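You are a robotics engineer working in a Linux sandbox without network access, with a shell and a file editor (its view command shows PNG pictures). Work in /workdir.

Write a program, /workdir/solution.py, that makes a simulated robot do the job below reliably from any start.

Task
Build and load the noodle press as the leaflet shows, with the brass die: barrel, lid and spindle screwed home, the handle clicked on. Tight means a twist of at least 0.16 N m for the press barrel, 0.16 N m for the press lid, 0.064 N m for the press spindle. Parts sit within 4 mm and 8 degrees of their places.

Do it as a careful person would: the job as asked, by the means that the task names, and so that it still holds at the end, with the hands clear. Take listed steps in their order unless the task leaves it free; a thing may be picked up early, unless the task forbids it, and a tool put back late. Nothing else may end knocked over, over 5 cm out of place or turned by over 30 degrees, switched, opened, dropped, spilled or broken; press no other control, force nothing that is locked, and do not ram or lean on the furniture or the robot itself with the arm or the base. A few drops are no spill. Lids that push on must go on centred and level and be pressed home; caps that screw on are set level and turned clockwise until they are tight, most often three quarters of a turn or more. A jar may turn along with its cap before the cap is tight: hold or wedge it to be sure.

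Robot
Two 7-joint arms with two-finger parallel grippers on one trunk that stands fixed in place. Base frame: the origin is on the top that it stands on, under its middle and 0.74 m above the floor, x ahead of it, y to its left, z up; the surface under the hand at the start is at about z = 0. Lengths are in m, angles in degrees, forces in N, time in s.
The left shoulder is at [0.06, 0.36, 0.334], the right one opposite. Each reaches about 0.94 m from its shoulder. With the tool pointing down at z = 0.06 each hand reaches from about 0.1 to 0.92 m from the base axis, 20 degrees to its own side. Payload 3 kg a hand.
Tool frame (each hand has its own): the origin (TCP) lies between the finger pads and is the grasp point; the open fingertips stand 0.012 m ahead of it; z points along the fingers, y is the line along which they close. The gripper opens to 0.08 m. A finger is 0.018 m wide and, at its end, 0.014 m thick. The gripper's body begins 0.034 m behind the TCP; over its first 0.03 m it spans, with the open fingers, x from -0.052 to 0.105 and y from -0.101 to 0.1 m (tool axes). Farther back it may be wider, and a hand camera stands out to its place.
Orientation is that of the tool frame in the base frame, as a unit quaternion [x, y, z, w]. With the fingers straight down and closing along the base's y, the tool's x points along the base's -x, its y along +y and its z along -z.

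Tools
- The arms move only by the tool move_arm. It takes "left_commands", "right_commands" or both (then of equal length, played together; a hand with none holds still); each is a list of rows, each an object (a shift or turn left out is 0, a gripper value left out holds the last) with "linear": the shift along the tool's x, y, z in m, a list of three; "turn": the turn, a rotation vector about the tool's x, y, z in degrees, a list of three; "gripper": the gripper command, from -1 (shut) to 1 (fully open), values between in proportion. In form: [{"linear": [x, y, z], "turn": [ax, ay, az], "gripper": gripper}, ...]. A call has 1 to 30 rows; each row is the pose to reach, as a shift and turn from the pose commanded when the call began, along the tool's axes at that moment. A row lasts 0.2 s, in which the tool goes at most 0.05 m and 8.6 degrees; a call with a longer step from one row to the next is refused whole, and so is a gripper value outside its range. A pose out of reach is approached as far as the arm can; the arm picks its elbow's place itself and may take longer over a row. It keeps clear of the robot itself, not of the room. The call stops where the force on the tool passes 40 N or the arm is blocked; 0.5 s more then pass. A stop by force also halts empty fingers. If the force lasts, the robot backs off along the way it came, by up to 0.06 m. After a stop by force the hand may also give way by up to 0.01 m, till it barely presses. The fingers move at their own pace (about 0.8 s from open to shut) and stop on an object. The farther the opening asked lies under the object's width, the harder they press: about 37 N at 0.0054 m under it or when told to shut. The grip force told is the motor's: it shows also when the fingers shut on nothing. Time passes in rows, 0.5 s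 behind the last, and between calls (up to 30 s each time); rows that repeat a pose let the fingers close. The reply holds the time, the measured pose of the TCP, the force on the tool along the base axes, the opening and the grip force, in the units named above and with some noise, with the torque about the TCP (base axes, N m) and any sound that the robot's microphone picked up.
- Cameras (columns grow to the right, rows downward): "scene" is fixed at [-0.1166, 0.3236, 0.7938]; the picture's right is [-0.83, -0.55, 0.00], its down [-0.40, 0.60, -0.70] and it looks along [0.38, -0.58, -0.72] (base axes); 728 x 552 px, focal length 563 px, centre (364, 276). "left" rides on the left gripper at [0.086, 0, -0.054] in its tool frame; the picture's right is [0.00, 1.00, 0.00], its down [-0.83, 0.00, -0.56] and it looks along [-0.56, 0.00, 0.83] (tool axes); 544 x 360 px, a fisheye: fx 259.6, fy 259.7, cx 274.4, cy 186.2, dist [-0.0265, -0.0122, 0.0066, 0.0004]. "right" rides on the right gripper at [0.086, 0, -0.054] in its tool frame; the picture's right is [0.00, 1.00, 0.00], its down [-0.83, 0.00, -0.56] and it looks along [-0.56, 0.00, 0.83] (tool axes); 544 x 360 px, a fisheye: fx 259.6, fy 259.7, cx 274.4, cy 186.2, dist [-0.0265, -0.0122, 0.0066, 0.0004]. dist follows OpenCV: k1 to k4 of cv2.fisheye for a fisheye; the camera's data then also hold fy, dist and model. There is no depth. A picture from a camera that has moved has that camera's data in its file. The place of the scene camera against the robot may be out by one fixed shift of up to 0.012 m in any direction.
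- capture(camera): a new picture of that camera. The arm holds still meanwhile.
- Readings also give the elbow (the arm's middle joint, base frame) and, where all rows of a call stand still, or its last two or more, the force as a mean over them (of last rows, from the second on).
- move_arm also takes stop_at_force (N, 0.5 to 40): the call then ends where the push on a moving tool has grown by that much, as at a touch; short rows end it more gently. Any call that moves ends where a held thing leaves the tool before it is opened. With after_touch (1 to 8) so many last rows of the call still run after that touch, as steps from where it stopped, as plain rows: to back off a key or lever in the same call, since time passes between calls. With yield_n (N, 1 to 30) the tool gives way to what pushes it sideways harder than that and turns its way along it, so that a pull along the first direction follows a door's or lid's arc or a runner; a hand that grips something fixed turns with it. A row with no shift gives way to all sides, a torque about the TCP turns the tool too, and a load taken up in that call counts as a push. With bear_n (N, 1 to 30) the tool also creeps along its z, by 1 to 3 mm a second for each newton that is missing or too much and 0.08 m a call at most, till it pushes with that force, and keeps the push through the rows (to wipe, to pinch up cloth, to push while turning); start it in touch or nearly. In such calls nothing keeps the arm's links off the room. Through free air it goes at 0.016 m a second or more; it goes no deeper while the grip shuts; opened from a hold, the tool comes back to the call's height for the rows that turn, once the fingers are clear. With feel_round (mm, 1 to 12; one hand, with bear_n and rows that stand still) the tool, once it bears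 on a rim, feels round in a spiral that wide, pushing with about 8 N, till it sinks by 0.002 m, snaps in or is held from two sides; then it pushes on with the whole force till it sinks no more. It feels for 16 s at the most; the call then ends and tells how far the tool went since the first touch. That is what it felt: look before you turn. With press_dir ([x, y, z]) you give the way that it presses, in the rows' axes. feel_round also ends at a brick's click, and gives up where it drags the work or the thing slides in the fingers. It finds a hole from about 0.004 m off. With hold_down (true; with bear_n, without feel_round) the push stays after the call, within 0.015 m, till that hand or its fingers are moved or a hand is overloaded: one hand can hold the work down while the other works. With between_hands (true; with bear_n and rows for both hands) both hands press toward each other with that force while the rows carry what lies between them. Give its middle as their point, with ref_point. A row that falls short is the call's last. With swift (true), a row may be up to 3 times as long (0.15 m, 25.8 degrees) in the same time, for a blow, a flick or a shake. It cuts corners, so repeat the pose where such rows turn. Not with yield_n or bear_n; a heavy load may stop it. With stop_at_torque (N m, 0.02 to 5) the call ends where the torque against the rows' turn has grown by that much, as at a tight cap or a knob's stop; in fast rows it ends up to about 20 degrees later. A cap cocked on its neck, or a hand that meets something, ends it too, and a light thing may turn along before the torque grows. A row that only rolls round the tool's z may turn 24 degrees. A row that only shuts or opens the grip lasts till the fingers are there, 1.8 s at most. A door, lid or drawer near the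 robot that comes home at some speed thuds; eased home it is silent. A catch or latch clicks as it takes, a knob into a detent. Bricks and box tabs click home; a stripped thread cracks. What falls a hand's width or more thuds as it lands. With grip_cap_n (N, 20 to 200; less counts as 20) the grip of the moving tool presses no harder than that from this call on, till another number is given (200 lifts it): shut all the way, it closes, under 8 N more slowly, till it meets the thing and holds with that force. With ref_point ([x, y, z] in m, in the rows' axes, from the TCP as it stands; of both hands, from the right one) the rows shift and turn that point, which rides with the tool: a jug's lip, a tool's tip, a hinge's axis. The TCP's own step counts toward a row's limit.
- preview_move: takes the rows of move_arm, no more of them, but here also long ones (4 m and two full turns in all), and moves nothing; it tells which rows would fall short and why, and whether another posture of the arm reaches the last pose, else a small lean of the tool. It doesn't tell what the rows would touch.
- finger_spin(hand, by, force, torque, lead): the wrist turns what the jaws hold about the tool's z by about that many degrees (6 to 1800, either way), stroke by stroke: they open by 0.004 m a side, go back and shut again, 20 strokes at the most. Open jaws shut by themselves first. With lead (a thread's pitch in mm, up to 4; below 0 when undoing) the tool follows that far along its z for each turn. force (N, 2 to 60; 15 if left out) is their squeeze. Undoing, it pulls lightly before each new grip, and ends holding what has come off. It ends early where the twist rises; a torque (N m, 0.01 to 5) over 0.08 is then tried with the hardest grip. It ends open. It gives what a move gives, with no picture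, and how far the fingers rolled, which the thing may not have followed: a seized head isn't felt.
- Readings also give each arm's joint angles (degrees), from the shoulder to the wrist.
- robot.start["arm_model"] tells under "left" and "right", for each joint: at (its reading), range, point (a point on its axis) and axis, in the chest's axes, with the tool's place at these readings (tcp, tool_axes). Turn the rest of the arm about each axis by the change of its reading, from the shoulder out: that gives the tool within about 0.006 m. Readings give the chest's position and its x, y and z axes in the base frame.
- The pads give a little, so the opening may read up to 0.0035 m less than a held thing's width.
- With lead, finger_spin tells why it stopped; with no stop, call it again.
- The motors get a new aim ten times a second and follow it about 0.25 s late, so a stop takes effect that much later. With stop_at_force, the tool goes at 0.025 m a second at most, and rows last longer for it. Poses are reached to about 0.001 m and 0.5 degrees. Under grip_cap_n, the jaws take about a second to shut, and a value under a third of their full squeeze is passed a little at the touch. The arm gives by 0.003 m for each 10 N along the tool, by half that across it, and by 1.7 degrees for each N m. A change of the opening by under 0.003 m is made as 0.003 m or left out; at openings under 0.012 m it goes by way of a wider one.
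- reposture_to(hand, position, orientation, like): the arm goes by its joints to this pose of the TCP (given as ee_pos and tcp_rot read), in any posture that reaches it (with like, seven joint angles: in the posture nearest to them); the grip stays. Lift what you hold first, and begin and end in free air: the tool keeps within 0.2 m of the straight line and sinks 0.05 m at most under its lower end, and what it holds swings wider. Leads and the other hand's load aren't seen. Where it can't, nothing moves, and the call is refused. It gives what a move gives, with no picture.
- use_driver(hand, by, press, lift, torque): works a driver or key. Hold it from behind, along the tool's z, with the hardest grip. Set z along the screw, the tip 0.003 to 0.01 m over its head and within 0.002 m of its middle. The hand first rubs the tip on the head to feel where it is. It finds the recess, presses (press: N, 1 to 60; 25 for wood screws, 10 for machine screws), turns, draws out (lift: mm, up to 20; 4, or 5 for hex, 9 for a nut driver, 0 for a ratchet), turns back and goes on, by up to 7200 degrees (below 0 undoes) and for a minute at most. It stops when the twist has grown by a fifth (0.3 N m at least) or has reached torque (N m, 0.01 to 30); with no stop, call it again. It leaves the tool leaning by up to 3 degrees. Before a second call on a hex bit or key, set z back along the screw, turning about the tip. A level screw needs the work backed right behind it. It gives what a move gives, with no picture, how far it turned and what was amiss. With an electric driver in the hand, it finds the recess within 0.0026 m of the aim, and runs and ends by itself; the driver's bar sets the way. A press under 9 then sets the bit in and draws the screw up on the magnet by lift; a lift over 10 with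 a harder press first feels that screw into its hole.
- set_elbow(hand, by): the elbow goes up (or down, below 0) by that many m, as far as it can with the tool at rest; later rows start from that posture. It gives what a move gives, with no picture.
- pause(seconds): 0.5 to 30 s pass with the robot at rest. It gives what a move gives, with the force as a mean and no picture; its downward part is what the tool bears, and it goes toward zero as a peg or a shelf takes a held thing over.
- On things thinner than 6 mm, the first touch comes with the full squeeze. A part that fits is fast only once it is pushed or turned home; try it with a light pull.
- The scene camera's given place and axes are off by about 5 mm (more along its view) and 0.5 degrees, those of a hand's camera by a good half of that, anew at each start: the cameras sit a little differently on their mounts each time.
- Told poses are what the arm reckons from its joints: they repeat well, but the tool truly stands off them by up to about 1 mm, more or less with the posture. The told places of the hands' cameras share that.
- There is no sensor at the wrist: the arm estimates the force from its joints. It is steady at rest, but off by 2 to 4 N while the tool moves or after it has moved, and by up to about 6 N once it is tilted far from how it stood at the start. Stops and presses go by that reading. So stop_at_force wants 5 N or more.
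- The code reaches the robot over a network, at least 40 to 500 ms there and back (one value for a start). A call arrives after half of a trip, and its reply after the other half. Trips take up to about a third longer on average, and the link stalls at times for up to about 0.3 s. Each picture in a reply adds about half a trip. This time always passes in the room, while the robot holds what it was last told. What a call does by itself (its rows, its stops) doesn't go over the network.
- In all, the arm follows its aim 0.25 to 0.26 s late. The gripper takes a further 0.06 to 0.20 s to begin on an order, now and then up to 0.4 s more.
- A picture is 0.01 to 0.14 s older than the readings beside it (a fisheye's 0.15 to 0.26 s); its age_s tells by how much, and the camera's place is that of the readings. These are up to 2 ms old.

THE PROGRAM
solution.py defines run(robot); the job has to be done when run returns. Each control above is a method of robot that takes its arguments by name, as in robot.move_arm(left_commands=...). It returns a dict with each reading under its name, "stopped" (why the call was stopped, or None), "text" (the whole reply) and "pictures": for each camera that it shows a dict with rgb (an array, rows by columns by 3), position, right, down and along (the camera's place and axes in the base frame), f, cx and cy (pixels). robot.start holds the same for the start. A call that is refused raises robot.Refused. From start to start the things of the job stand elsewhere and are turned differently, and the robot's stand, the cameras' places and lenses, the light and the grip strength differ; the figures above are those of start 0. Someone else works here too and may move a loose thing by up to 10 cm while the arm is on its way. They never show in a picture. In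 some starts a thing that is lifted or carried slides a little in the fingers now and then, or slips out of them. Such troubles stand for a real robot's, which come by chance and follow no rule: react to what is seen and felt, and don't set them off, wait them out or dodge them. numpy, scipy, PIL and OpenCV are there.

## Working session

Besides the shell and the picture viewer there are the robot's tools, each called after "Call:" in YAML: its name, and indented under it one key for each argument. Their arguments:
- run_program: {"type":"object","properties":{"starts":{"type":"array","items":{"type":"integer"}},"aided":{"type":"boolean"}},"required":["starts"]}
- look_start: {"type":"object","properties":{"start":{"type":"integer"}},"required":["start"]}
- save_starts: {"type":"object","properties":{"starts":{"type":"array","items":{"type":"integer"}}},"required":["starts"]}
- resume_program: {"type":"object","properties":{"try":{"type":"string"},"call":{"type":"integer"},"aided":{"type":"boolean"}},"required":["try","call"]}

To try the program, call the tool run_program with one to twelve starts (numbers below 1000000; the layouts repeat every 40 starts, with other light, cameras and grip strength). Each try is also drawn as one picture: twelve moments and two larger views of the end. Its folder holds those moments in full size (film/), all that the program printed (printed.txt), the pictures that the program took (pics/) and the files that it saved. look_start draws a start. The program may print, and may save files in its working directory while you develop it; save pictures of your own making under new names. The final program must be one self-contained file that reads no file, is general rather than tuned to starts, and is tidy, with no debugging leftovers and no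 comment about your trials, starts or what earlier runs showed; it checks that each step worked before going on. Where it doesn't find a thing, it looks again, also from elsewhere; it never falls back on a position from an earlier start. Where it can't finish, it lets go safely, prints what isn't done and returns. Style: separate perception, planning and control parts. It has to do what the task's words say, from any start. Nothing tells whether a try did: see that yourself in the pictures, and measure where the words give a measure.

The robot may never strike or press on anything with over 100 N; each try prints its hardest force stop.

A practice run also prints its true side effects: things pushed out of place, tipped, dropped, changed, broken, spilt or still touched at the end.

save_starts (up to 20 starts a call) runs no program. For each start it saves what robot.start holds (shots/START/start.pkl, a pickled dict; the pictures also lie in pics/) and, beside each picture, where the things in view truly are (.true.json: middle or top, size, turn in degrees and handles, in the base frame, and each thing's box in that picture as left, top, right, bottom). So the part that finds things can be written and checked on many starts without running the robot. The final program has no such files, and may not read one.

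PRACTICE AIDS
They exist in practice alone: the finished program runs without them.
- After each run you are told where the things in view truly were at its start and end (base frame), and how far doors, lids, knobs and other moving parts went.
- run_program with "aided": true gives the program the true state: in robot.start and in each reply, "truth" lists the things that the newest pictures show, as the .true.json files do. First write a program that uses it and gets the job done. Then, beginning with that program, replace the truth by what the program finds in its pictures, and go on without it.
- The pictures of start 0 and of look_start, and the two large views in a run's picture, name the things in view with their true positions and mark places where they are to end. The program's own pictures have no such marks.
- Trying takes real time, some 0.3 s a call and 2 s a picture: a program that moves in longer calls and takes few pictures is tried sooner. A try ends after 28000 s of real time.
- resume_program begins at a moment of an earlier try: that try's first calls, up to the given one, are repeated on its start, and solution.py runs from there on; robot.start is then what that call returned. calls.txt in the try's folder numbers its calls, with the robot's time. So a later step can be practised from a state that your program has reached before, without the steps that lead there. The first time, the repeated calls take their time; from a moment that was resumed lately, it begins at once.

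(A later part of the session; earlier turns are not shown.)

View /workdir/v/a.png

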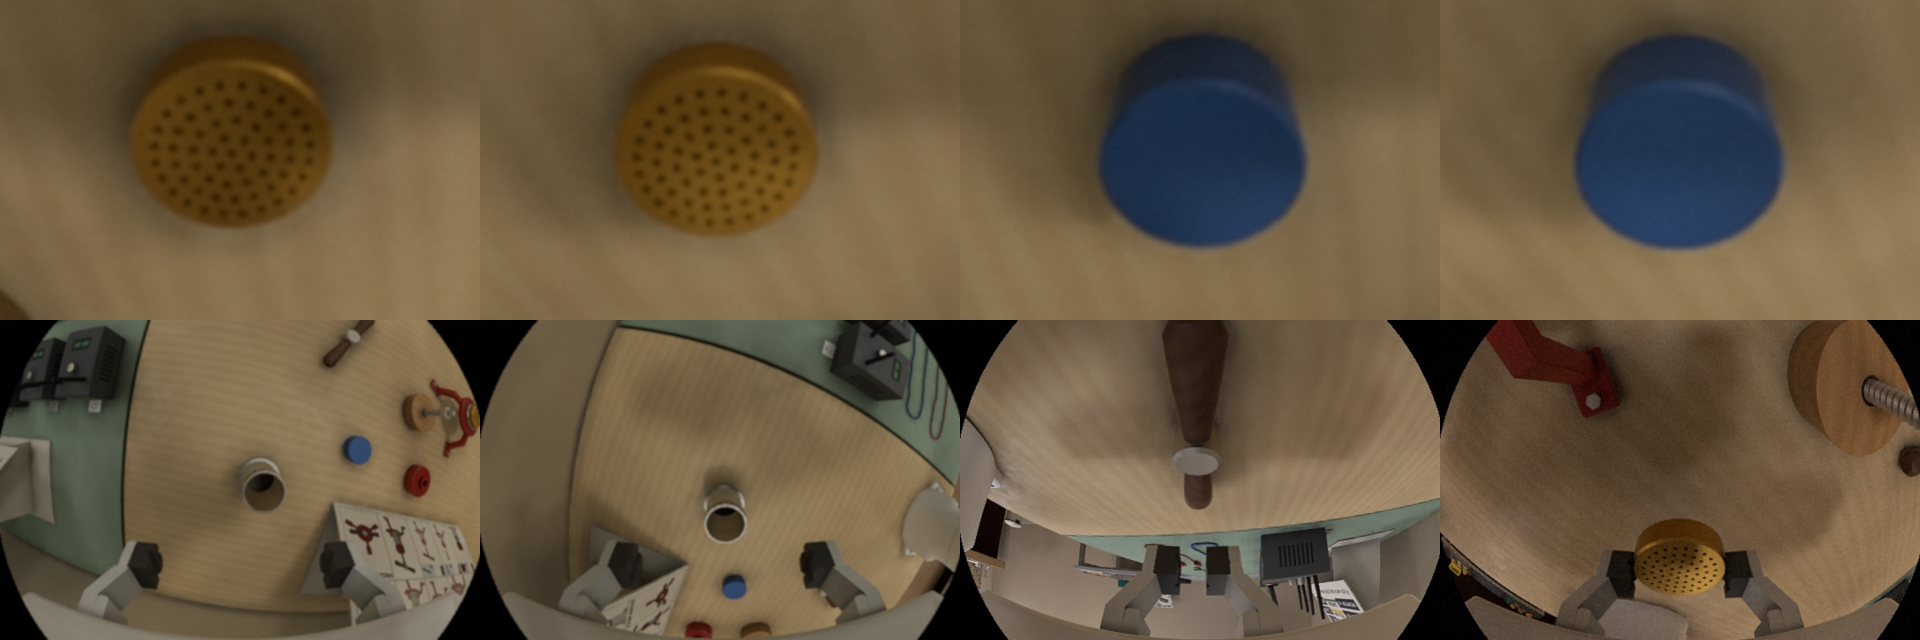

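```bash
cd /workdir && cp -r src src_047 && wc -l src/*.py && cat src/a_base.py
```

```text
  275 src/a_base.py
  260 src/b1_view.py
  279 src/b2_find.py
  544 src/c_plan.py
  300 src/d_control.py
  441 src/e_job.py
 2099 total
"""Build and load the noodle press: die, barrel, dough, piston, lid, spindle, handle.

The file has five parts: geometry and shapes, perception (hand cameras only), planning,
control, and the job itself.  Lengths are in metres and angles in degrees.  A pose is a
4 x 4 matrix.  A part's pose has its origin in the middle of its underside and z along its axis.
"""
from copy import copy
from dataclasses import dataclass, replace
from functools import cache, cached_property

import cv2
import numpy as np
from scipy import ndimage
from scipy.optimize import least_squares
from scipy.spatial.transform import Rotation

# =============================================================================================
# Geometry and shapes
# =============================================================================================

X, Y, UP = np.eye(3)


def unit(v):
    return v / np.maximum(np.linalg.norm(v, axis=-1, keepdims=True), 1e-12)


def turn(axis, degrees):
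    return Rotation.from_rotvec(np.radians(degrees) * np.asarray(axis, float)).as_matrix()


def frame(position=(0, 0, 0), axes=None):
    pose = np.eye(4)
    pose[:3, 3] = position
    if axes is not None:
        pose[:3, :3] = axes
    return pose


def shifted(pose, offset):
    moved = np.array(pose)
    moved[..., :3, 3] += offset
    return moved


def apply(pose, points):
    """Points of a frame (or of each of a stack of frames) in the frame's parent."""
    return np.asarray(points) @ np.swapaxes(pose[..., :3, :3], -1, -2) + (
        pose[:3, 3] if pose.ndim == 2 else pose[..., None, :3, 3])


def heading(v):
    return np.degrees(np.arctan2(v[..., 1], v[..., 0]))


def level(degrees):
    """The horizontal unit vector with this heading."""
    return np.array([np.cos(np.radians(degrees)), np.sin(np.radians(degrees)), 0.0])


def wrap(degrees, period=360.0):
    return (degrees + period / 2) % period - period / 2


def tilt_of(pose):
    return float(np.degrees(np.arccos(np.clip(pose[2, 2], -1, 1))))


def angle_between(a, b):
    return float(np.degrees(Rotation.from_matrix(a[:3, :3].T @ b[:3, :3]).magnitude()))


def distance(a, b):
    return float(np.linalg.norm(a[:3, 3] - b[:3, 3]))


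def alike(a, b, metres, degrees):
    return distance(a, b) < metres and angle_between(a, b) < degrees


def hand_axes(yaw, lean=0.0):
    """Fingers down, camera looking toward `yaw`; `lean` swings the fingertips that way too."""
    return turn(UP, yaw) @ turn(Y, -lean) @ np.diag([-1.0, 1.0, -1.0])


@dataclass(frozen=True)
class Cone:
    """A solid of revolution between two points, with a radius at each."""
    start: tuple
    end: tuple
    start_radius: float
    end_radius: float

    def placed(self, pose):
        return Cone(tuple(apply(pose, self.start)), tuple(apply(pose, self.end)),
                    self.start_radius, self.end_radius)

    def padded(self, margin):
        axis = unit(np.subtract(self.end, self.start))
        return Cone(tuple(self.start - margin * axis), tuple(self.end + margin * axis),
                    self.start_radius + margin, self.end_radius + margin)

    def clearance(self, points):
        """Roughly the signed distance of points from the surface."""
        span = np.subtract(self.end, self.start)
        length = np.linalg.norm(span)
        offset = points - self.start
        along = offset @ (span / length)
        across = np.sqrt(np.maximum(np.einsum("...i,...i", offset, offset) - along ** 2, 0))
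        radius = np.interp(along, (0, length), (self.start_radius, self.end_radius))
        side, face = across - radius, np.abs(along - length / 2) - length / 2
        outside = np.hypot(np.maximum(side, 0), np.maximum(face, 0))
        return outside + np.minimum(np.maximum(side, face), 0)

    def cross_axes(self):
        axis = unit(np.subtract(self.end, self.start))
        first = unit(np.cross(axis, UP if abs(axis[2]) < 0.9 else X))
        return axis, first, np.cross(axis, first)

    def surface(self, rings=3, around=12):
        _, first, second = self.cross_axes()
        t = np.linspace(0, 1, rings)[:, None, None]
        phi = np.linspace(0, 2 * np.pi, around, endpoint=False)[None, :, None]
        middle = (1 - t) * np.array(self.start) + t * np.array(self.end)
        radius = (1 - t) * self.start_radius + t * self.end_radius
        return (middle + radius * (np.cos(phi) * first + np.sin(phi) * second)).reshape(-1, 3)


def drum(radius, bottom, top, top_radius=None, at=(0, 0)):
    return Cone((*at, bottom), (*at, top), radius, top_radius or radius)


def ring(radius, height, at=(0, 0)):
    """A circle, from its radius and height in millimetres."""
    return drum(radius / 1000, height / 1000 - 0.0001, height / 1000, at=at)


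def lathe(*profile):
    """The cones of a turned part, from its profile: pairs of radius and height in millimetres."""
    return tuple(drum(r0 / 1000, z0 / 1000, z1 / 1000, r1 / 1000)
                 for (r0, z0), (r1, z1) in zip(profile, profile[1:]) if z1 > z0)


LEGS = (0, 120, 240)


def stand_legs():
    cones = []
    for leg in LEGS:
        hip, knee, ankle = (tuple(r * level(leg) + z * UP)
                            for r, z in ((0.036, 0.056), (0.058, 0.049), (0.071, 0.004)))
        cones += [Cone(hip, knee, 0.007, 0.007), Cone(knee, ankle, 0.007, 0.007),
                  drum(0.017, 0, 0.005, at=0.078 * level(leg)[:2])]
    return tuple(cones)


def handle_grips():
    cones = []
    for way in (1, -1):
        root, swell, end = ((way * x, 0, 0.0125) for x in (0.012, 0.067, 0.074))
        cones += [Cone(root, swell, 0.007, 0.011), Cone(swell, end, 0.011, 0.0075)]
    return tuple(cones)


def hexagonal(radius, bottom, top):
    """The edges of a hexagonal prism, as thin rods; two of its corners lie on the x axis."""
    corners = [[tuple(radius * level(angle) + height * UP) for angle in range(0, 420, 60)]
               for height in (bottom, top)]
    pairs = [pair for row in corners for pair in zip(row, row[1:])] + list(zip(*corners))[:6]
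    return tuple(Cone(a, b, 0.0001, 0.0001) for a, b in pairs)


@dataclass(frozen=True)
class Kind:
    """What is known beforehand of a kind of thing."""
    colour: str
    solids: tuple         # a few cones that enclose it
    edges: tuple = ()     # the cones whose rims and flanks show in a picture, if not its solids
    plain: tuple = ()     # the cones that show its colour, if not its solids
    core: tuple = ()      # cones that hide what is behind them, but have no edges of their own
    rests: tuple = (0,)   # the angles about its x axis at which it can rest, the likeliest first
    period: int = 0       # the turn about its axis after which it looks the same; 0 if it is round
    lookalike: float = 0.17   # the score that other things may reach which merely resemble it

    @property
    def height(self):
        return max(cone.end[2] for cone in self.solids)


KINDS = {
    "stand": Kind(
        "red", lathe((40, 55), (40, 63), (26, 63), (26, 72)) + stand_legs(),
        edges=(*lathe((39.7, 54.7), (39.7, 62.7)), ring(25.8, 72.2),
               *(ring(3.8, 7.5, 0.086 * level(leg)[:2]) for leg in LEGS)),
        plain=stand_legs(), period=120),
    "saucer": Kind("steel", lathe((40, 0), (50, 13)), edges=(ring(50, 13),)),
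    "block": Kind("beech", lathe((35, 0), (35, 30))),
    "die": Kind(
        "brass", lathe((22, 0), (22, 14)), edges=lathe((21, 0), (22, 1), (22, 13), (21, 14)),
        plain=lathe((7, 12), (7, 14)), rests=(0, 90), lookalike=0.33),
    "barrel": Kind(
        "steel", lathe((29, 0), (29, 19), (25.5, 19), (25.5, 92)),
        edges=(*lathe((29, 0), (29, 19), (25.6, 19), (25.6, 91), (24.6, 92)),
               ring(22.8, 92), ring(26, 0.1)),
        rests=(92.7, 0, 180)),
    "dough": Kind("cream", lathe((20, 0), (20, 60)), edges=lathe((20, 0.5), (20, 58.5)),
                  rests=(0, 90)),
    "piston": Kind(
        "blue", lathe((22, 0), (22, 24)),
        edges=lathe((19.8, 0), (21.8, 2), (21.8, 23), (20.8, 24)), rests=(0, 90)),
    "lid": Kind(
        "red", lathe((29, 0), (29, 27), (12, 27), (12, 37)),
        edges=(*lathe((28, 0), (29, 1), (29, 25.5), (27, 27.5), (12, 27.5), (12, 37)),
               ring(5.9, 37), ring(26, 0.1)),
        rests=(0, 90, 180)),
    "spindle": Kind(
        "steel", lathe((6, 0), (6, 72), (10.5, 72), (10.5, 86), (5, 86), (5, 100)),
        edges=(*lathe((5.8, 0), (5.8, 72)), *hexagonal(0.0115, 0.072, 0.086),
               *lathe((5, 86), (5, 99), (4, 100))),
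        plain=lathe((6, 40), (6, 84), (10, 84), (10, 86), (5, 86), (5, 100)),
        core=lathe((10.3, 72.5), (10.3, 85.5)), rests=(86.7,), period=60, lookalike=0.2),
    "handle": Kind(
        "walnut", lathe((13, 0), (13, 23)) + handle_grips(),
        edges=(*lathe((13, 0), (13, 21), (11, 23)), ring(5.5, 0.1), *handle_grips()),
        plain=handle_grips(), rests=(0, 90, 180), period=180),
}


def box_points(xs, ys, zs):
    return np.stack(np.meshgrid(xs, ys, zs), -1).reshape(-1, 3)


FINGERTIP = 0.012


def finger_bodies(opening):
    """The corners of the convex pieces of both fingers, in the tool's frame."""
    pad = box_points((-0.009, 0.009), (0.0, 0.014), (FINGERTIP, -0.008))
    shank = np.vstack([box_points((-0.010, 0.010), (0.003, 0.017), (-0.004,)),
                       box_points((-0.011, 0.011), (0.014, 0.028), (-0.016, -0.034))])
    return [(body + opening / 2 * Y) * (1, side, 1) for body in (pad, shank) for side in (1, -1)]


def cones_of(name, pose):
    return [cone.placed(pose) for cone in KINDS[name].solids]


@cache
def surface_of(name):
    return np.vstack([cone.surface(around=24) for cone in KINDS[name].solids])


def middle_of(name, pose):
    return apply(pose, KINDS[name].height / 2 * UP)


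def foot_of(name, pose):
    """The point just over the table under a thing's middle, as a list of one."""
    return np.array([[*middle_of(name, pose)[:2], 0.003]])


def on_table(name, axes, place):
    """The pose of a thing with these axes that touches the table with its middle over `place`."""
    pose = frame(axes=axes)
    lowest = apply(pose, surface_of(name))[:, 2].min()
    return shifted(pose, (*(place[:2] - middle_of(name, pose)[:2]), -lowest))


def resting(name, rest, yaw=0.0, place=(0.0, 0.0)):
    return on_table(name, turn(UP, yaw) @ turn(X, rest), place)


class Trouble(Exception):
    """A step did not work out; the message says how."""
```

```bash
cd /workdir && cat src/b2_find.py
```

```text
def bodies(cones):
    return [cone.surface(rings=2, around=20) for cone in cones]


def grown(mask, pixels):
    return cv2.dilate(mask, np.ones((2 * int(pixels) + 1,) * 2, np.uint8)) > 0


def share_of(batches, presumed, weight=50):
    """The mean of some batches of values, drawn toward a presumed one if they are few."""
    values = np.concatenate(batches)
    return (values.sum() + presumed * weight) / (len(values) + weight)


def likeness_of(name, pose, views, others):
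    """How much of a thing's silhouette has its colour; and how far that colour ends at the
    silhouette and gives way to the bare table."""
    kind, inside, beside, beyond, wood = KINDS[name], [], [], [], []
    for view in views:
        shape = view.cover(bodies(cones_of(name, pose)))
        core = view.cover(bodies(cone.placed(pose) for cone in kind.plain or kind.solids))
        width = 1 + 0.004 * view.focal[0] / distance(view.camera, pose)
        edge, near, far = (grown(shape, 2 + step * width) for step in range(3))
        seen = view.free > 0
        bare = seen & (view.cover(bodies(others), spare=2) == 0)
        inside.append(likeness(view.tint[seen & ~grown(1 - core, 1)], kind.colour))
        close, distant = (view.tint[bare & band] for band in (near & ~edge, far & ~near))
        beside.append(likeness(close, kind.colour))
        beyond.append(likeness(distant, kind.colour))
        wood.append(likeness(distant, "wood"))
    spill = max(share_of(beside, 0.2) - share_of(beyond, 0.2), 0)
    return share_of(inside, 0.0, 10), share_of(wood, 0.8) * (1 - spill)


class Chart:
    """Views laid out on level planes over the table, so that they can be searched like maps."""

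    CELL = 0.003

    def __init__(self, views, middle=(0.39, 0.0), half=(0.35, 0.75)):
        self.views = views
        self.corner = np.subtract(middle[:2], half)
        cells = np.indices(np.rint(2 * np.array(half) / self.CELL).astype(int) + 1)
        self.places = self.corner + self.CELL * np.moveaxis(cells, 0, -1)

    def layers(self, colour, height, hidden):
        """For each view: where it sees the colour at this height, where it sees at all, and
        how steeply it looks down."""
        points = np.dstack([self.places, np.full(self.places.shape[:2], height)])
        for view in self.views:
            pixels = view.project(points)
            seen = sample(view.free * (1 - view.cover(bodies(hidden), spare=2)), pixels)
            yield (likeness(sample(view.tint, pixels), colour), seen,
                   unit(view.camera[:3, 3] - points)[..., 2])

    def mosaic(self, colour, height, hidden):
        """Where the colour shows at this height, going by the steepest views, and where any
        view sees at all."""
        total = weight = 0
        for like, seen, steep in self.layers(colour, height, hidden):
            total, weight = total + like * seen * steep ** 8, weight + seen * steep ** 8
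        known = np.minimum(weight / 0.02, 1).astype(np.float32)
        return (total / (weight + 1e-6) * known).astype(np.float32), known

    @cached_property
    def openness(self):
        """How much of the table around each place is bare wood."""
        wood, known = (ndimage.uniform_filter(each, 41) for each in self.mosaic("wood", 0.0, ()))
        return (wood + 0.02) / (known + 0.04)

    def sections(self, name, pose, heights):
        """The signed distance from a thing's solids, on small level grids around the origin."""
        ticks = np.arange(-38, 39) * self.CELL
        points = np.stack(np.meshgrid(ticks, ticks, heights, indexing="ij"), -1)
        return np.min([cone.clearance(points) for cone in cones_of(name, pose)], axis=0)

    def candidates(self, name, rest, hidden, count=4):
        """The likeliest poses of a thing that rests on the table at the angle `rest`."""
        kind, pose = KINDS[name], resting(name, rest)
        heights = np.arange(0.001, 0.1, 0.003)
        sections = self.sections(name, pose, heights)
        areas = np.sum(sections < 0, axis=(0, 1))
        like, known = self.mosaic(kind.colour, heights[areas > 0.93 * areas.max()][-1], hidden)

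        def share(mask):
            hits, seen = (cv2.filter2D(each, -1, mask / mask.sum(), borderType=cv2.BORDER_CONSTANT)
                          for each in (like, known))
            return hits / (seen + 0.1)

        yaws = np.arange(0, (kind.period or 1) if rest % 180 == 0 else 180, 10)
        plans = [ndimage.rotate(sections.min(axis=2), yaw, reshape=False, order=1, cval=1.0)
                 for yaw in yaws]
        scores = np.array([share(plan < 0) - share(np.abs(plan - 0.009) < 0.005) for plan in plans])
        scores *= np.minimum(0.4 + 1.5 * self.openness, 1)
        best, score = np.argmax(scores, axis=0), np.max(scores, axis=0)
        peaks = np.argwhere((score == ndimage.maximum_filter(score, 13))
                            & (score > max(0.15, 0.5 * score.max())))
        peaks = sorted(map(tuple, peaks), key=lambda cell: -score[cell])[:count]
        return [resting(name, rest, yaws[best[cell]] + flip, self.places[cell])
                for cell in peaks for flip in ((0,) if rest % 180 == 0 else (0, 180))]


class Clutter:
    """Whatever else stands on the table, as the distance from it.

    Its footprint is where no view sees wood, apart from the known things and their shadows.  It
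    is taken to be no taller than it is wide, and to slope away as a propped-up leaflet does.
    """

    CELL = 0.006
    TALLEST = 0.28

    def __init__(self, chart, known):
        self.chart, self.known = chart, known
        wood = sightings = 0
        for like, seen, _ in chart.layers("wood", 0.0, [cone.padded(0.01) for cone in known]):
            wood = np.maximum(wood, ndimage.uniform_filter(like * seen, 3))
            sightings = sightings + seen
        footprint = ndimage.binary_opening((wood < 0.5) & (sightings > 0.9), np.ones((3, 3)))
        footprint = ndimage.binary_closing(footprint, np.ones((3, 3)))[::2, ::2]
        labels, _ = ndimage.label(footprint)
        widths = np.sqrt(np.bincount(labels.ravel()))[labels] * self.CELL
        depths = np.zeros(footprint.shape)
        for row in range(1, len(depths)):
            depths[row] = (depths[row - 1] + self.CELL) * footprint[row]
        slope = 1.8 * ndimage.maximum_filter1d(depths, 9, axis=1)
        self.heights = np.minimum(np.minimum(slope, widths), self.TALLEST) * footprint
        levels = np.arange(0, self.TALLEST + 0.08, self.CELL)
        self.field = ndimage.distance_transform_edt(levels >= self.heights[..., None]) * self.CELL
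        self.corner = np.append(chart.corner, 0.0)
        self.wood = ndimage.uniform_filter(wood, 9)[::2, ::2]

    def without(self, cones):
        """The clutter that is left when something in it has been recognised."""
        return Clutter(self.chart, self.known + cones)

    def bare(self, points):
        """Which of these points lie over wood that was in plain sight."""
        cells = ((points - self.corner) / self.CELL)[:, :2].T
        return ndimage.map_coordinates(self.wood, cells, order=0) > 0.7

    def clearance(self, points):
        cells = np.moveaxis((points - self.corner) / self.CELL, -1, 0)
        return ndimage.map_coordinates(self.field, cells, order=1, mode="nearest") - self.CELL / 2


@dataclass
class Sighting:
    """A pose, and the shares of: the outline that lies on edges, the silhouette that has the right
    colour, and the surroundings that show only the table."""
    pose: np.ndarray
    support: float = 0.0
    fill: float = 1.0
    free: float = 1.0
    odds: float = 1.0

    @property
    def score(self):
        return self.odds * self.support * self.fill * self.free ** 2


CARRIERS = {"dough": ("saucer", 0.004), "spindle": ("block", 0.006)}


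def wood_tone(views):
    """The chroma that most of the table has in these views."""
    points = box_points(np.linspace(0.15, 0.5, 30), np.linspace(-0.6, 0.5, 80), (0,))
    pixels = [view.project(points) for view in views]
    return np.median(np.vstack([sample(view.chroma, each)[sample(view.free, each) > 0.99]
                                for view, each in zip(views, pixels)]), axis=0)


class Finder:
    """Finds the things of the job in views, given what the scene already holds."""

    def __init__(self, scene):
        self.scene = scene

    def others(self, name, near=None):
        """The solids of the other things, or only of those that stand near a place."""
        cones = self.scene.cones(other for other in self.scene.things if other != name)
        return [cone for cone in cones
                if near is None or np.linalg.norm((cone.start - near)[:2]) < 0.15]

    def settle(self, name, pose, views, reach=0.008):
        """Fit a thing that rests near `pose`, sliding and turning it where it lies."""
        middle = middle_of(name, pose)
        views = sorted((view for view in views if sample(view.free, view.project(middle[None]))[0]),
                       key=lambda view: np.linalg.norm(view.camera[:3, 3] - middle))[:4]
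        if not views:
            return Sighting(pose)
        swing = 9 if abs(pose[2, 2]) < 0.9 or KINDS[name].period else 0
        swing = 30 if name == "spindle" and pose[2, 2] > 0.9 else swing
        pose, support = refine(name, pose, views, [reach * X, reach * Y], [swing * UP] * (swing > 0),
                               middle, self.others(name, middle))
        return Sighting(pose, support, *likeness_of(name, pose, views, self.others(name)))

    def find(self, name, chart, expected=None):
        """The best sighting of a thing anywhere on the chart, however it lies."""
        kind = KINDS[name]
        hidden = self.scene.cones(other for other in self.scene.things
                                  if other != name and KINDS[other].colour == kind.colour)
        guesses = [(pose, 1.0 if rest == kind.rests[0] else 0.85)
                   for rest in kind.rests for pose in chart.candidates(name, rest, hidden)]
        carrier, height = CARRIERS.get(name, (None, 0))
        if carrier in self.scene.things:
            seat = frame(self.scene.things[carrier][:3, 3] + height * UP)
            guesses = [(shifted(pose, height * UP * (distance(pose, seat) < 0.05)), 0.8 * odds)
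                       for pose, odds in guesses] + [(seat, 1.1)]
        if expected is not None:
            guesses.append((expected, 1.1))
        sightings = [self.weigh(name, self.settle(name, pose, chart.views), odds)
                     for pose, odds in guesses]
        best = max(sightings, key=lambda sighting: sighting.score, default=Sighting(np.eye(4)))
        again = replace(self.settle(name, best.pose, chart.views, 0.004), odds=best.odds)
        return max(best, again, key=lambda sighting: sighting.score)

    def weigh(self, name, sighting, odds):
        """Lower the odds of a sighting at the table's outskirts, where something else stands, and
        where it may be a lookalike because the table is not known to have been bare there."""
        foot, carrier = foot_of(name, sighting.pose), CARRIERS.get(name, (None,))[0]
        others = self.scene.cones(other for other in self.scene.things if other not in (name, carrier))
        if foot[0, 0] > 0.64 or abs(foot[0, 1]) > 0.67:
            odds *= 0.4
        if any(cone.clearance(foot) < 0 for cone in self.scene.fixed + others):
            odds *= 0.15
        bare = self.scene.clutter and self.scene.clutter.clearance(foot) > 0
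        if not bare and odds * sighting.score < KINDS[name].lookalike:
            odds *= 0.15
        return replace(sighting, odds=odds)

    def gripped(self, name, pose, view):
        """Fit a part that the fingers have just closed on; it still rests where it did."""
        across = unit(np.cross(view.tool[:3, 1], UP))
        return Sighting(*refine(name, pose, [view], [0.005 * across],
                                others=self.others(name, pose[:3, 3])))

    def slide(self, name, in_hand, before, now):
        """A part's pose in the tool's frame in a later view; it may have slid and swung between
        the pads since the view `before`, which shows it at `in_hand`."""
        def moved(values):
            return frame((0.01 * values[0], 0, 0.01 * values[1]), turn(Y, 14 * values[2])) @ in_hand

        later, back = copy(before), before.tool @ np.linalg.inv(now.tool)
        later.tone, later.tint = now.tone, now.tint
        others = self.others(name, before.tool[:3, 3]) + [
            cone.placed(back) for cone in self.others(name, now.tool[:3, 3])]
        mirrors = KINDS[name].colour == "steel"
        earlier, edges = (Edges(view, name, before.tool @ in_hand, reach, others, not mirrors)
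                          for view, reach in ((before, 2.5), (later, 40)))
        edges.offsets -= earlier.offsets[:, :1]
        edges.weights *= np.sqrt(earlier.weights[:, :1])
        near, far = (align([edges], lambda values: edges.shifts(before.tool @ moved(values)),
                           np.zeros(3), reluctance) for reluctance in (None, 0.15))
        values, support = far if far[1] > 1.25 * near[1] else near
        return Sighting(moved(values), support)

    def hanging(self, name, pose, view):
        """Fit the angle at which a long part hangs from the fingers."""
        _, closing, _, tcp = view.tool[:3].T
        return Sighting(*refine(name, pose, [view], [], [4 * closing, 2 * np.cross(closing, UP)], tcp))

    def on_press(self, name, pose, views):
        """Fit a part that sits on the press: how high and how it is turned, and from several
        views also how far off centre and tilted."""
        below = self.scene.cones(other for other in self.scene.press if other != name)
        several = len(views) > 1
        shifts = [0.008 * UP] + [0.006 * X, 0.006 * Y] * several
        turns = [30 * UP] if KINDS[name].period else [8 * X, 8 * Y] * several
        pose, support = refine(name, pose, views, shifts, turns, others=below)
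        return Sighting(pose, support, likeness_of(name, pose, views, below)[0])

    def loaded(self, view):
        """Whether the barrel's mouth shows pale dough, not the dark glow of the die."""
        mouth = ring(15, 1000 * KINDS["barrel"].height).placed(self.scene.things["barrel"])
        tint = view.tint[view.cover(bodies([mouth])) > 0]
        return np.maximum(likeness(tint, "cream"), likeness(tint, "steel")).mean() > 0.4
```

```bash
cd /workdir && cat src/e_job.py
```

```text
# =============================================================================================
# The job
# =============================================================================================

class Lookout:
    """Takes the cameras where they are needed, and keeps the scene up to date."""

    LEAST_SCORE = 0.07
    SWEEPS = ((0.35, 0), (0.45, 40), (0.38, -40))

    def __init__(self, scene, planner, mover):
        self.scene, self.planner, self.mover = scene, planner, mover
        self.finder = Finder(scene)

    def view_from(self, arm, pose):
        self.mover.travel(arm, pose)
        return arm.view()

    def accept(self, name, sighting):
        """Note a sighting if it is good enough."""
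        if sighting.score < self.LEAST_SCORE:
            return False
        self.scene.things[name] = sighting.pose
        clutter = self.scene.clutter
        if clutter and clutter.clearance(foot_of(name, sighting.pose)) < 0:
            self.scene.clutter = clutter.without(cones_of(name, sighting.pose))
        return True

    def spot(self, name, chart, expected=None):
        """Look for a part on a chart, and for what it stands in.  Returns whether it was found."""
        if name in CARRIERS:
            carrier = CARRIERS[name][0]
            self.accept(carrier, self.finder.find(carrier, chart, self.scene.things.get(carrier)))
        return self.accept(name, self.finder.find(name, chart, expected))

    def sweep(self, ahead, swing):
        """Views of the whole table, half of them by each hand."""
        views = []
        for arm in self.mover.ready_first:
            own = [self.view_from(arm, frame((ahead, arm.side * y, 0.36),
                                             hand_axes((swing - 90) * arm.side, -21)))
                   for y in (-0.04, 0.14, 0.32, 0.5)]
            arm.eye.wood = wood_tone(own)
            views += own
        return views

    def survey(self):
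        """Find everything on the table, and learn how each camera sits on its hand."""
        views = []
        for sweep in self.SWEEPS:
            views += self.sweep(*sweep)
            chart = Chart(views)
            if all([self.accept(name, self.finder.find(name, chart))
                    for name in KINDS if name not in self.scene.things]):
                break
        if "stand" not in self.scene.things:
            raise Trouble("the stand is not to be seen")
        self.scene.clutter = Clutter(chart, self.scene.fixed + self.scene.cones(KINDS))
        self.calibrate()
        for name, pose in list(self.scene.things.items()):
            if name != "stand":
                self.accept(name, self.finder.settle(name, pose, views))

    def calibrate(self):
        neck, views = apply(self.scene.things["stand"], 0.06 * UP), []
        for arm in self.mover.ready_first:
            for swing, reach in ((-90, 0.155), (0, 0.155), (0, 0.22), (90, 0.155), (45, 0.29)):
                pose = self.planner.viewpoint(arm, neck, reach, swing - 90 * arm.side)
                if pose is not None:
                    views.append(self.view_from(arm, pose))
        self.scene.things["stand"], support = calibrate(self.scene.things["stand"], views)
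        if support < 0.3:
            raise Trouble("the cameras can't make out the stand")

    def views_of(self, place, reach, lean):
        """Views of a place from two sides, by the hand that is already out if it can."""
        for arm in self.mover.ready_first:
            poses = [self.planner.viewpoint(arm, place, reach, swing - 60 * arm.side, lean, 45)
                     for swing in (-50, 50)]
            if all(pose is not None for pose in poses):
                return [self.view_from(arm, pose) for pose in poses]
        return []

    def search(self, name, near=None):
        """Find a part that is not where it was thought to be, first nearby and then everywhere."""
        views = [] if near is None else self.views_of((*near[:2], 0.0), 0.35, -20)
        if views and self.spot(name, Chart(views, near, (0.2, 0.2))):
            return
        if near is not None and self.search_press(name):
            return
        for sweep in self.SWEEPS:
            views += self.sweep(*sweep)
            if self.spot(name, Chart(views)):
                return
        raise Trouble(f"the {name} is not to be seen")

    def search_press(self, name):
        """Look for a part on the press, in its place or caught on the rim."""
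        part = PARTS[name]
        poses = [self.scene.on_axis(height, HANDLE_YAW) for height in (part.home, part.rim)]
        views = self.views_of(middle_of(name, poses[1]), 0.2, 0)
        if not views:
            return False
        best = max((self.finder.on_press(name, pose, views) for pose in poses),
                   key=lambda sighting: sighting.score)
        if name == "dough" and best.score < 0.2 and self.finder.loaded(views[0]):
            best = Sighting(poses[0], 1.0)
        if best.score < 0.2:
            return False
        self.scene.things[name] = best.pose
        if best.pose[2, 3] < (part.rim + part.seat) / 2 + 0.001:
            self.scene.mount(name, best.pose)
        return True

    def confirm(self, arm, name):
        """Look closely for a part where it was last seen.  Returns whether it is around there."""
        pose = self.scene.things[name]
        return self.spot(name, Chart([arm.view()], middle_of(name, pose), (0.12, 0.12)), pose)

    def at_home(self, arm, name):
        """Whether the hand's camera shows a part all the way down in its place on the press."""
        if name == "dough":
            return self.finder.loaded(arm.view())
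        home = self.scene.on_axis(PARTS[name].home, heading(self.scene.things[name][:3, 0]))
        sighting = self.finder.on_press(name, home, [arm.view()])
        return sighting.support > 0.25 and distance(sighting.pose, home) < 0.003


class Handler:
    """Picks parts up, carries them and sets them down."""

    OFFSETS = [np.zeros(3)] + [radius * level(first + angle) for radius, first in ((0.0018, 0), (0.0032, 30))
                               for angle in (0, 180, 60, 240, 120, 300)]

    def __init__(self, scene, planner, mover, lookout):
        self.scene, self.planner, self.mover, self.lookout = scene, planner, mover, lookout
        self.finder = lookout.finder

    def bring(self, name):
        """Take a part to its place on the press, by way of the table if it has to be regripped."""
        for _ in range(5):
            transfer = self.take(name)
            arm, goal = transfer.grasp.arm, transfer.goal
            if transfer.to_press:
                self.set_in(arm, goal)
                return
            self.lay_down(arm, goal)
            self.lookout.search(name, goal[:3, 3])
        raise Trouble(f"the {name} could not be turned upright")

    def take(self, name):
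        """Look closely at a part and pick it up.  Returns the transfer that this begins."""
        if name not in self.scene.things:
            self.lookout.search(name)
        for _ in range(6):
            transfer = self.planner.transfer(name)
            if transfer is None:
                self.shove(name)
                continue
            if self.approach(transfer.grasp):
                self.close_on(transfer.grasp)
                return transfer
        raise Trouble(f"the {name} keeps turning up elsewhere")

    def approach(self, grasp):
        """Hover over a part and look again.  Returns whether the grasp, slightly corrected, still
        holds good."""
        arm, name, planned = grasp.arm, grasp.name, grasp.tool
        self.planner.failures.append(planned)
        self.mover.travel(arm, shifted(planned, Planner.HOVER * UP))
        if not self.lookout.confirm(arm, name):
            self.lookout.search(name, self.scene.things[name][:3, 3])
            return False
        grasp.tool = self.scene.things[name] @ np.linalg.inv(grasp.in_hand)
        if not alike(grasp.tool, planned, 0.005, 6):
            self.planner.failures.pop()
            return False
        return arm.reaches([grasp.tool, shifted(grasp.tool, (Planner.HOVER + 0.02) * UP)])

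    def shove(self, name):
        """Shift a part that the fingers can't get around out into the open."""
        shove = self.planner.shove(name)
        arm, tool, place = shove.arm, shove.tool, middle_of(name, self.scene.things[name])
        self.mover.travel(arm, shifted(tool, Planner.HOVER * UP))
        arm.open_to(Planner.SHOVE_OPENING)
        if shove.on_top:
            arm.move(shifted(tool, 0.012 * UP), 0.02)
            if arm.feel(tool[2, 3] - 0.012, 5):
                arm.wipe(shove.shift, 4)
        else:
            arm.descend(tool)
            arm.follow(straight_path(tool, shifted(tool, shove.shift), 0.005), stop_at_force=12)
            arm.move(shifted(arm.aim, -0.005 * unit(shove.shift)))
        arm.rise(Planner.HOVER)
        self.lookout.search(name, place + shove.shift)

    def close_on(self, grasp):
        """Go down around a part, grip it, see that it sits between the fingers, and lift it."""
        arm, name, pose = grasp.arm, grasp.name, self.scene.things[grasp.name]
        arm.open_to(grasp.opening)
        arm.descend(grasp.tool)
        if not (arm.grip_softly if name == "dough" else arm.grip)(PARTS[name].width):
            raise Trouble(f"the fingers did not get hold of the {name}")
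        closing = grasp.tool[:3, 1]
        pose = shifted(pose, (arm.pose - grasp.tool)[:3, 3] @ closing * closing)
        grasp.view = arm.view()
        if name != "dough":
            sighting = self.finder.gripped(name, pose, grasp.view)
            if sighting.support < 0.15 or distance(sighting.pose, pose) > 0.0045:
                raise Trouble(f"the {name} does not sit between the fingers as it should")
        grasp.in_hand, arm.grasp = np.linalg.inv(arm.pose) @ pose, grasp
        arm.rise(0.04)

    def carry(self, arm, goal):
        """Take the held part to a pose.  Returns how it sits in the fingers there."""
        grasp = arm.grasp
        self.mover.travel(arm, goal @ np.linalg.inv(grasp.in_hand))
        self.planner.failures.clear()
        return self.seating(arm)

    def seating(self, arm):
        """The held part's pose in the tool's frame, allowing for how it has slid since the grip."""
        grasp, view = arm.grasp, arm.view()
        slide = self.finder.slide(grasp.name, grasp.in_hand, grasp.view, view)
        if slide.support < 0.08:
            raise Trouble(f"the {grasp.name} has shifted too far in the fingers")
        in_hand = grasp.in_hand if alike(slide.pose, grasp.in_hand, 0.0008, 1.5) else slide.pose
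        if grasp.name == "spindle":
            hanging = self.finder.hanging("spindle", arm.pose @ in_hand, view)
            if hanging.support > 0.25:
                return np.linalg.inv(arm.pose) @ hanging.pose
        return in_hand

    def lay_down(self, arm, goal):
        grasp = arm.grasp
        tool = goal @ np.linalg.inv(self.carry(arm, shifted(goal, 0.04 * UP)))
        arm.move(shifted(tool, 0.01 * UP), 0.01)
        arm.feel(tool[2, 3] - (0 if grasp.name == "dough" else 0.001), 6)
        arm.open_to(grasp.opening)
        arm.rise(Planner.HOVER)

    def set_in(self, arm, goal):
        """Lower the held part into its place, feeling for it if it catches on the rim."""
        name, part = arm.grasp.name, PARTS[arm.grasp.name]
        depth = part.rim - part.seat
        beyond = 0 if name in ("dough", "piston") else 0.006
        in_hand = self.carry(arm, shifted(goal, (depth + 0.02) * UP))
        for offset in self.OFFSETS:
            seated = shifted(goal, offset) @ np.linalg.inv(in_hand)
            above = shifted(seated, (depth + 0.004) * UP)
            arm.move_exactly(above)
            arm.feel(seated[2, 3] - beyond, part.push)
            if name == "spindle":
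                entered = self.start_thread(arm, above, in_hand)
            else:
                inside = seated[2, 3] + min(depth - 0.002, 0.006)
                if arm.pose[2, 3] > inside and name != "dough" and not offset.any():
                    arm.feel_round(part.push)
                entered = arm.pose[2, 3] < inside
            if entered:
                self.scene.mount(name, goal)
                arm.open_to(part.width + 0.012)
                arm.rise(0.05)
                return
            arm.move(shifted(above, 0.012 * UP), 0.01)
            in_hand = self.seating(arm)
        raise Trouble(f"the {name} does not go into its place")

    def start_thread(self, arm, above, in_hand):
        """Turn the spindle by hand, and try with a light pull whether its thread has caught."""
        arm.orbit((arm.pose @ in_hand)[:3, 3], STARTING_TURN, 5)
        low = arm.aim
        if arm.feel(low[2, 3] + 0.006, 7):
            arm.move(low)
            return True
        arm.rise(0.01)
        self.mover.travel(arm, shifted(above, 0.012 * UP))
        return False

    def let_go(self, arm):
        """Put back whatever the hand holds, and lift it clear."""
        if arm.grasp and arm.holds():
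            arm.back_off(0.02)
            self.lay_down(arm, self.scene.things[arm.grasp.name])
        else:
            arm.open_to(arm.gap + 0.012)
            arm.back_off(np.clip(0.36 - arm.aim[2, 3], 0, Planner.HOVER))


class Job:
    """Builds the press, part by part, and checks every step."""

    ATTEMPTS = 9

    def __init__(self, robot):
        self.link = Link(robot)
        self.arms = [Arm(self.link, name) for name in ("left", "right")]
        self.scene = Scene([arm.kinematics.shoulder for arm in self.arms])
        self.planner = Planner(self.scene, self.arms)
        self.mover = Mover(self.planner, self.arms)
        self.lookout = Lookout(self.scene, self.planner, self.mover)
        self.handler = Handler(self.scene, self.planner, self.mover, self.lookout)

    def run(self):
        missing = list(PARTS)
        try:
            for arm in self.arms:
                arm.open_to(0.08)
                arm.rise(max(0.36 - arm.aim[2, 3], 0))
            self.lookout.survey()
            while missing:
                self.fit(missing[0])
                del missing[0]
        except Trouble as trouble:
            print(f"Stopped, as {trouble}.")
        self.withdraw()
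        print(f"Not fitted: {', '.join(missing)}." if missing else "The press is built and loaded.")

    def withdraw(self):
        for arm in self.arms:
            try:
                if not arm.parked:
                    self.handler.let_go(arm)
                    self.mover.park(arm)
            except Trouble as trouble:
                print(f"The {arm.name} arm stays where it is, as {trouble}.")

    def fit(self, name):
        for attempt in range(self.ATTEMPTS):
            try:
                if attempt:
                    self.recover(name)
                if name not in self.scene.press:
                    self.handler.bring(name)
                self.secure(name)
                return
            except Trouble as trouble:
                print(f"Trying again, as {trouble}.")
        raise Trouble(f"the {name} could not be fitted")

    def recover(self, name):
        """Free the hand, and find out where the part is now."""
        arm = self.mover.ready_first[0]
        last = arm.pose if arm.grasp and not arm.holds() else self.scene.things.get(name)
        if not arm.parked:
            self.handler.let_go(arm)
        if name in self.scene.press:
            self.scene.press.remove(name)
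            if self.lookout.search_press(name):
                return
        self.lookout.search(name, None if last is None else last[:3, 3])

    def secure(self, name):
        """Make a part that has been set in fast, and see that it is home."""
        if PARTS[name].pitch:
            self.screw_home(name)
        elif name == "handle":
            self.click_on()
        elif name == "die":
            self.tamp(name)
        if not self.lookout.at_home(self.look_down_on(name), name):
            if PARTS[name].pitch:
                self.unscrew(name)
            elif name == "piston":
                self.tamp(name)
            raise Trouble(f"the {name} is not all the way home")
        self.scene.things[name][2, 3] = PARTS[name].home

    def look_down_on(self, name):
        """An arm whose camera is over a part on the press."""
        arm = self.mover.ready_first[0]
        if np.linalg.norm((arm.aim - self.scene.things[name])[:2, 3]) > 0.01 or tilt_of(arm.aim) < 140:
            arm, tool = self.planner.from_above(name, self.mover.ready_first)
            self.mover.travel(arm, shifted(tool, 0.05 * UP))
        return arm

    def reach_around(self, name):
        """Put a hand's open fingers around a part that sits on the press.  Returns the arm."""
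        arm, tool = self.planner.from_above(name, self.mover.ready_first)
        self.mover.travel(arm, shifted(tool, 0.05 * UP))
        arm.open_to(PARTS[name].width + 0.016)
        arm.descend(tool)
        return arm

    def tamp(self, name):
        """Push a part that may stick in its seat down with the fingertips."""
        part = PARTS[name]
        arm, tool = self.planner.from_above(name, self.mover.ready_first)
        self.mover.travel(arm, shifted(tool, 0.05 * UP))
        arm.open_to(Planner.SHOVE_OPENING)
        down = part.seat + KINDS[name].height + FINGERTIP
        arm.feel(down - 0.003 * (name == "die"), part.push)
        if name == "die" and arm.pose[2, 3] > down + 0.0018:
            arm.feel_round(part.push)
        proud = arm.pose[2, 3] > down + 0.0018
        arm.rise(0.03)
        arm.open_to(part.width + 0.012)
        if proud:
            raise Trouble(f"the {name} stands proud of its seat")

    def leave(self, arm, name):
        arm.open_to(PARTS[name].width + 0.016)
        arm.rise(0.05)

    def screw_home(self, name):
        part, arm = PARTS[name], self.reach_around(name)
        tight = any(arm.spin(0.43 * part.thread, part.pitch, part.torque) for _ in range(3))
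        self.leave(arm, name)
        if not tight:
            raise Trouble(f"the {name} does not get tight")

    def unscrew(self, name):
        """Back a part off that has jammed on its thread, and leave it level on its seat."""
        part, arm = PARTS[name], self.reach_around(name)
        arm.spin(-part.thread, -part.pitch, 2 * part.torque)
        arm.feel(arm.aim[2, 3] - 0.006, part.push)
        self.leave(arm, name)

    def click_on(self):
        """Turn the handle crosswise, press it down, and try it with a light pull."""
        part, pose = PARTS["handle"], self.scene.things["handle"]
        arm = self.reach_around("handle")
        if not arm.grip(part.width):
            raise Trouble("the fingers did not get hold of the handle")
        swing = wrap(HANDLE_YAW - heading(pose[:3, 0]), 180)
        arm.move(frame(arm.aim[:3, 3], turn(UP, swing) @ arm.aim[:3, :3]))
        pose[:3, :3] = turn(UP, HANDLE_YAW)
        start = arm.aim
        arm.feel(start[2, 3] - 0.02, 32)
        pressed = shifted(start, (arm.pose[2, 3] - start[2, 3]) * UP)
        arm.move(pressed)
        fast = arm.feel(pressed[2, 3] + 0.006, 7)
        arm.move(pressed)
        self.leave(arm, "handle")
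        if not fast:
            raise Trouble("the handle did not click on")


def run(robot):
    Job(robot).run()
```

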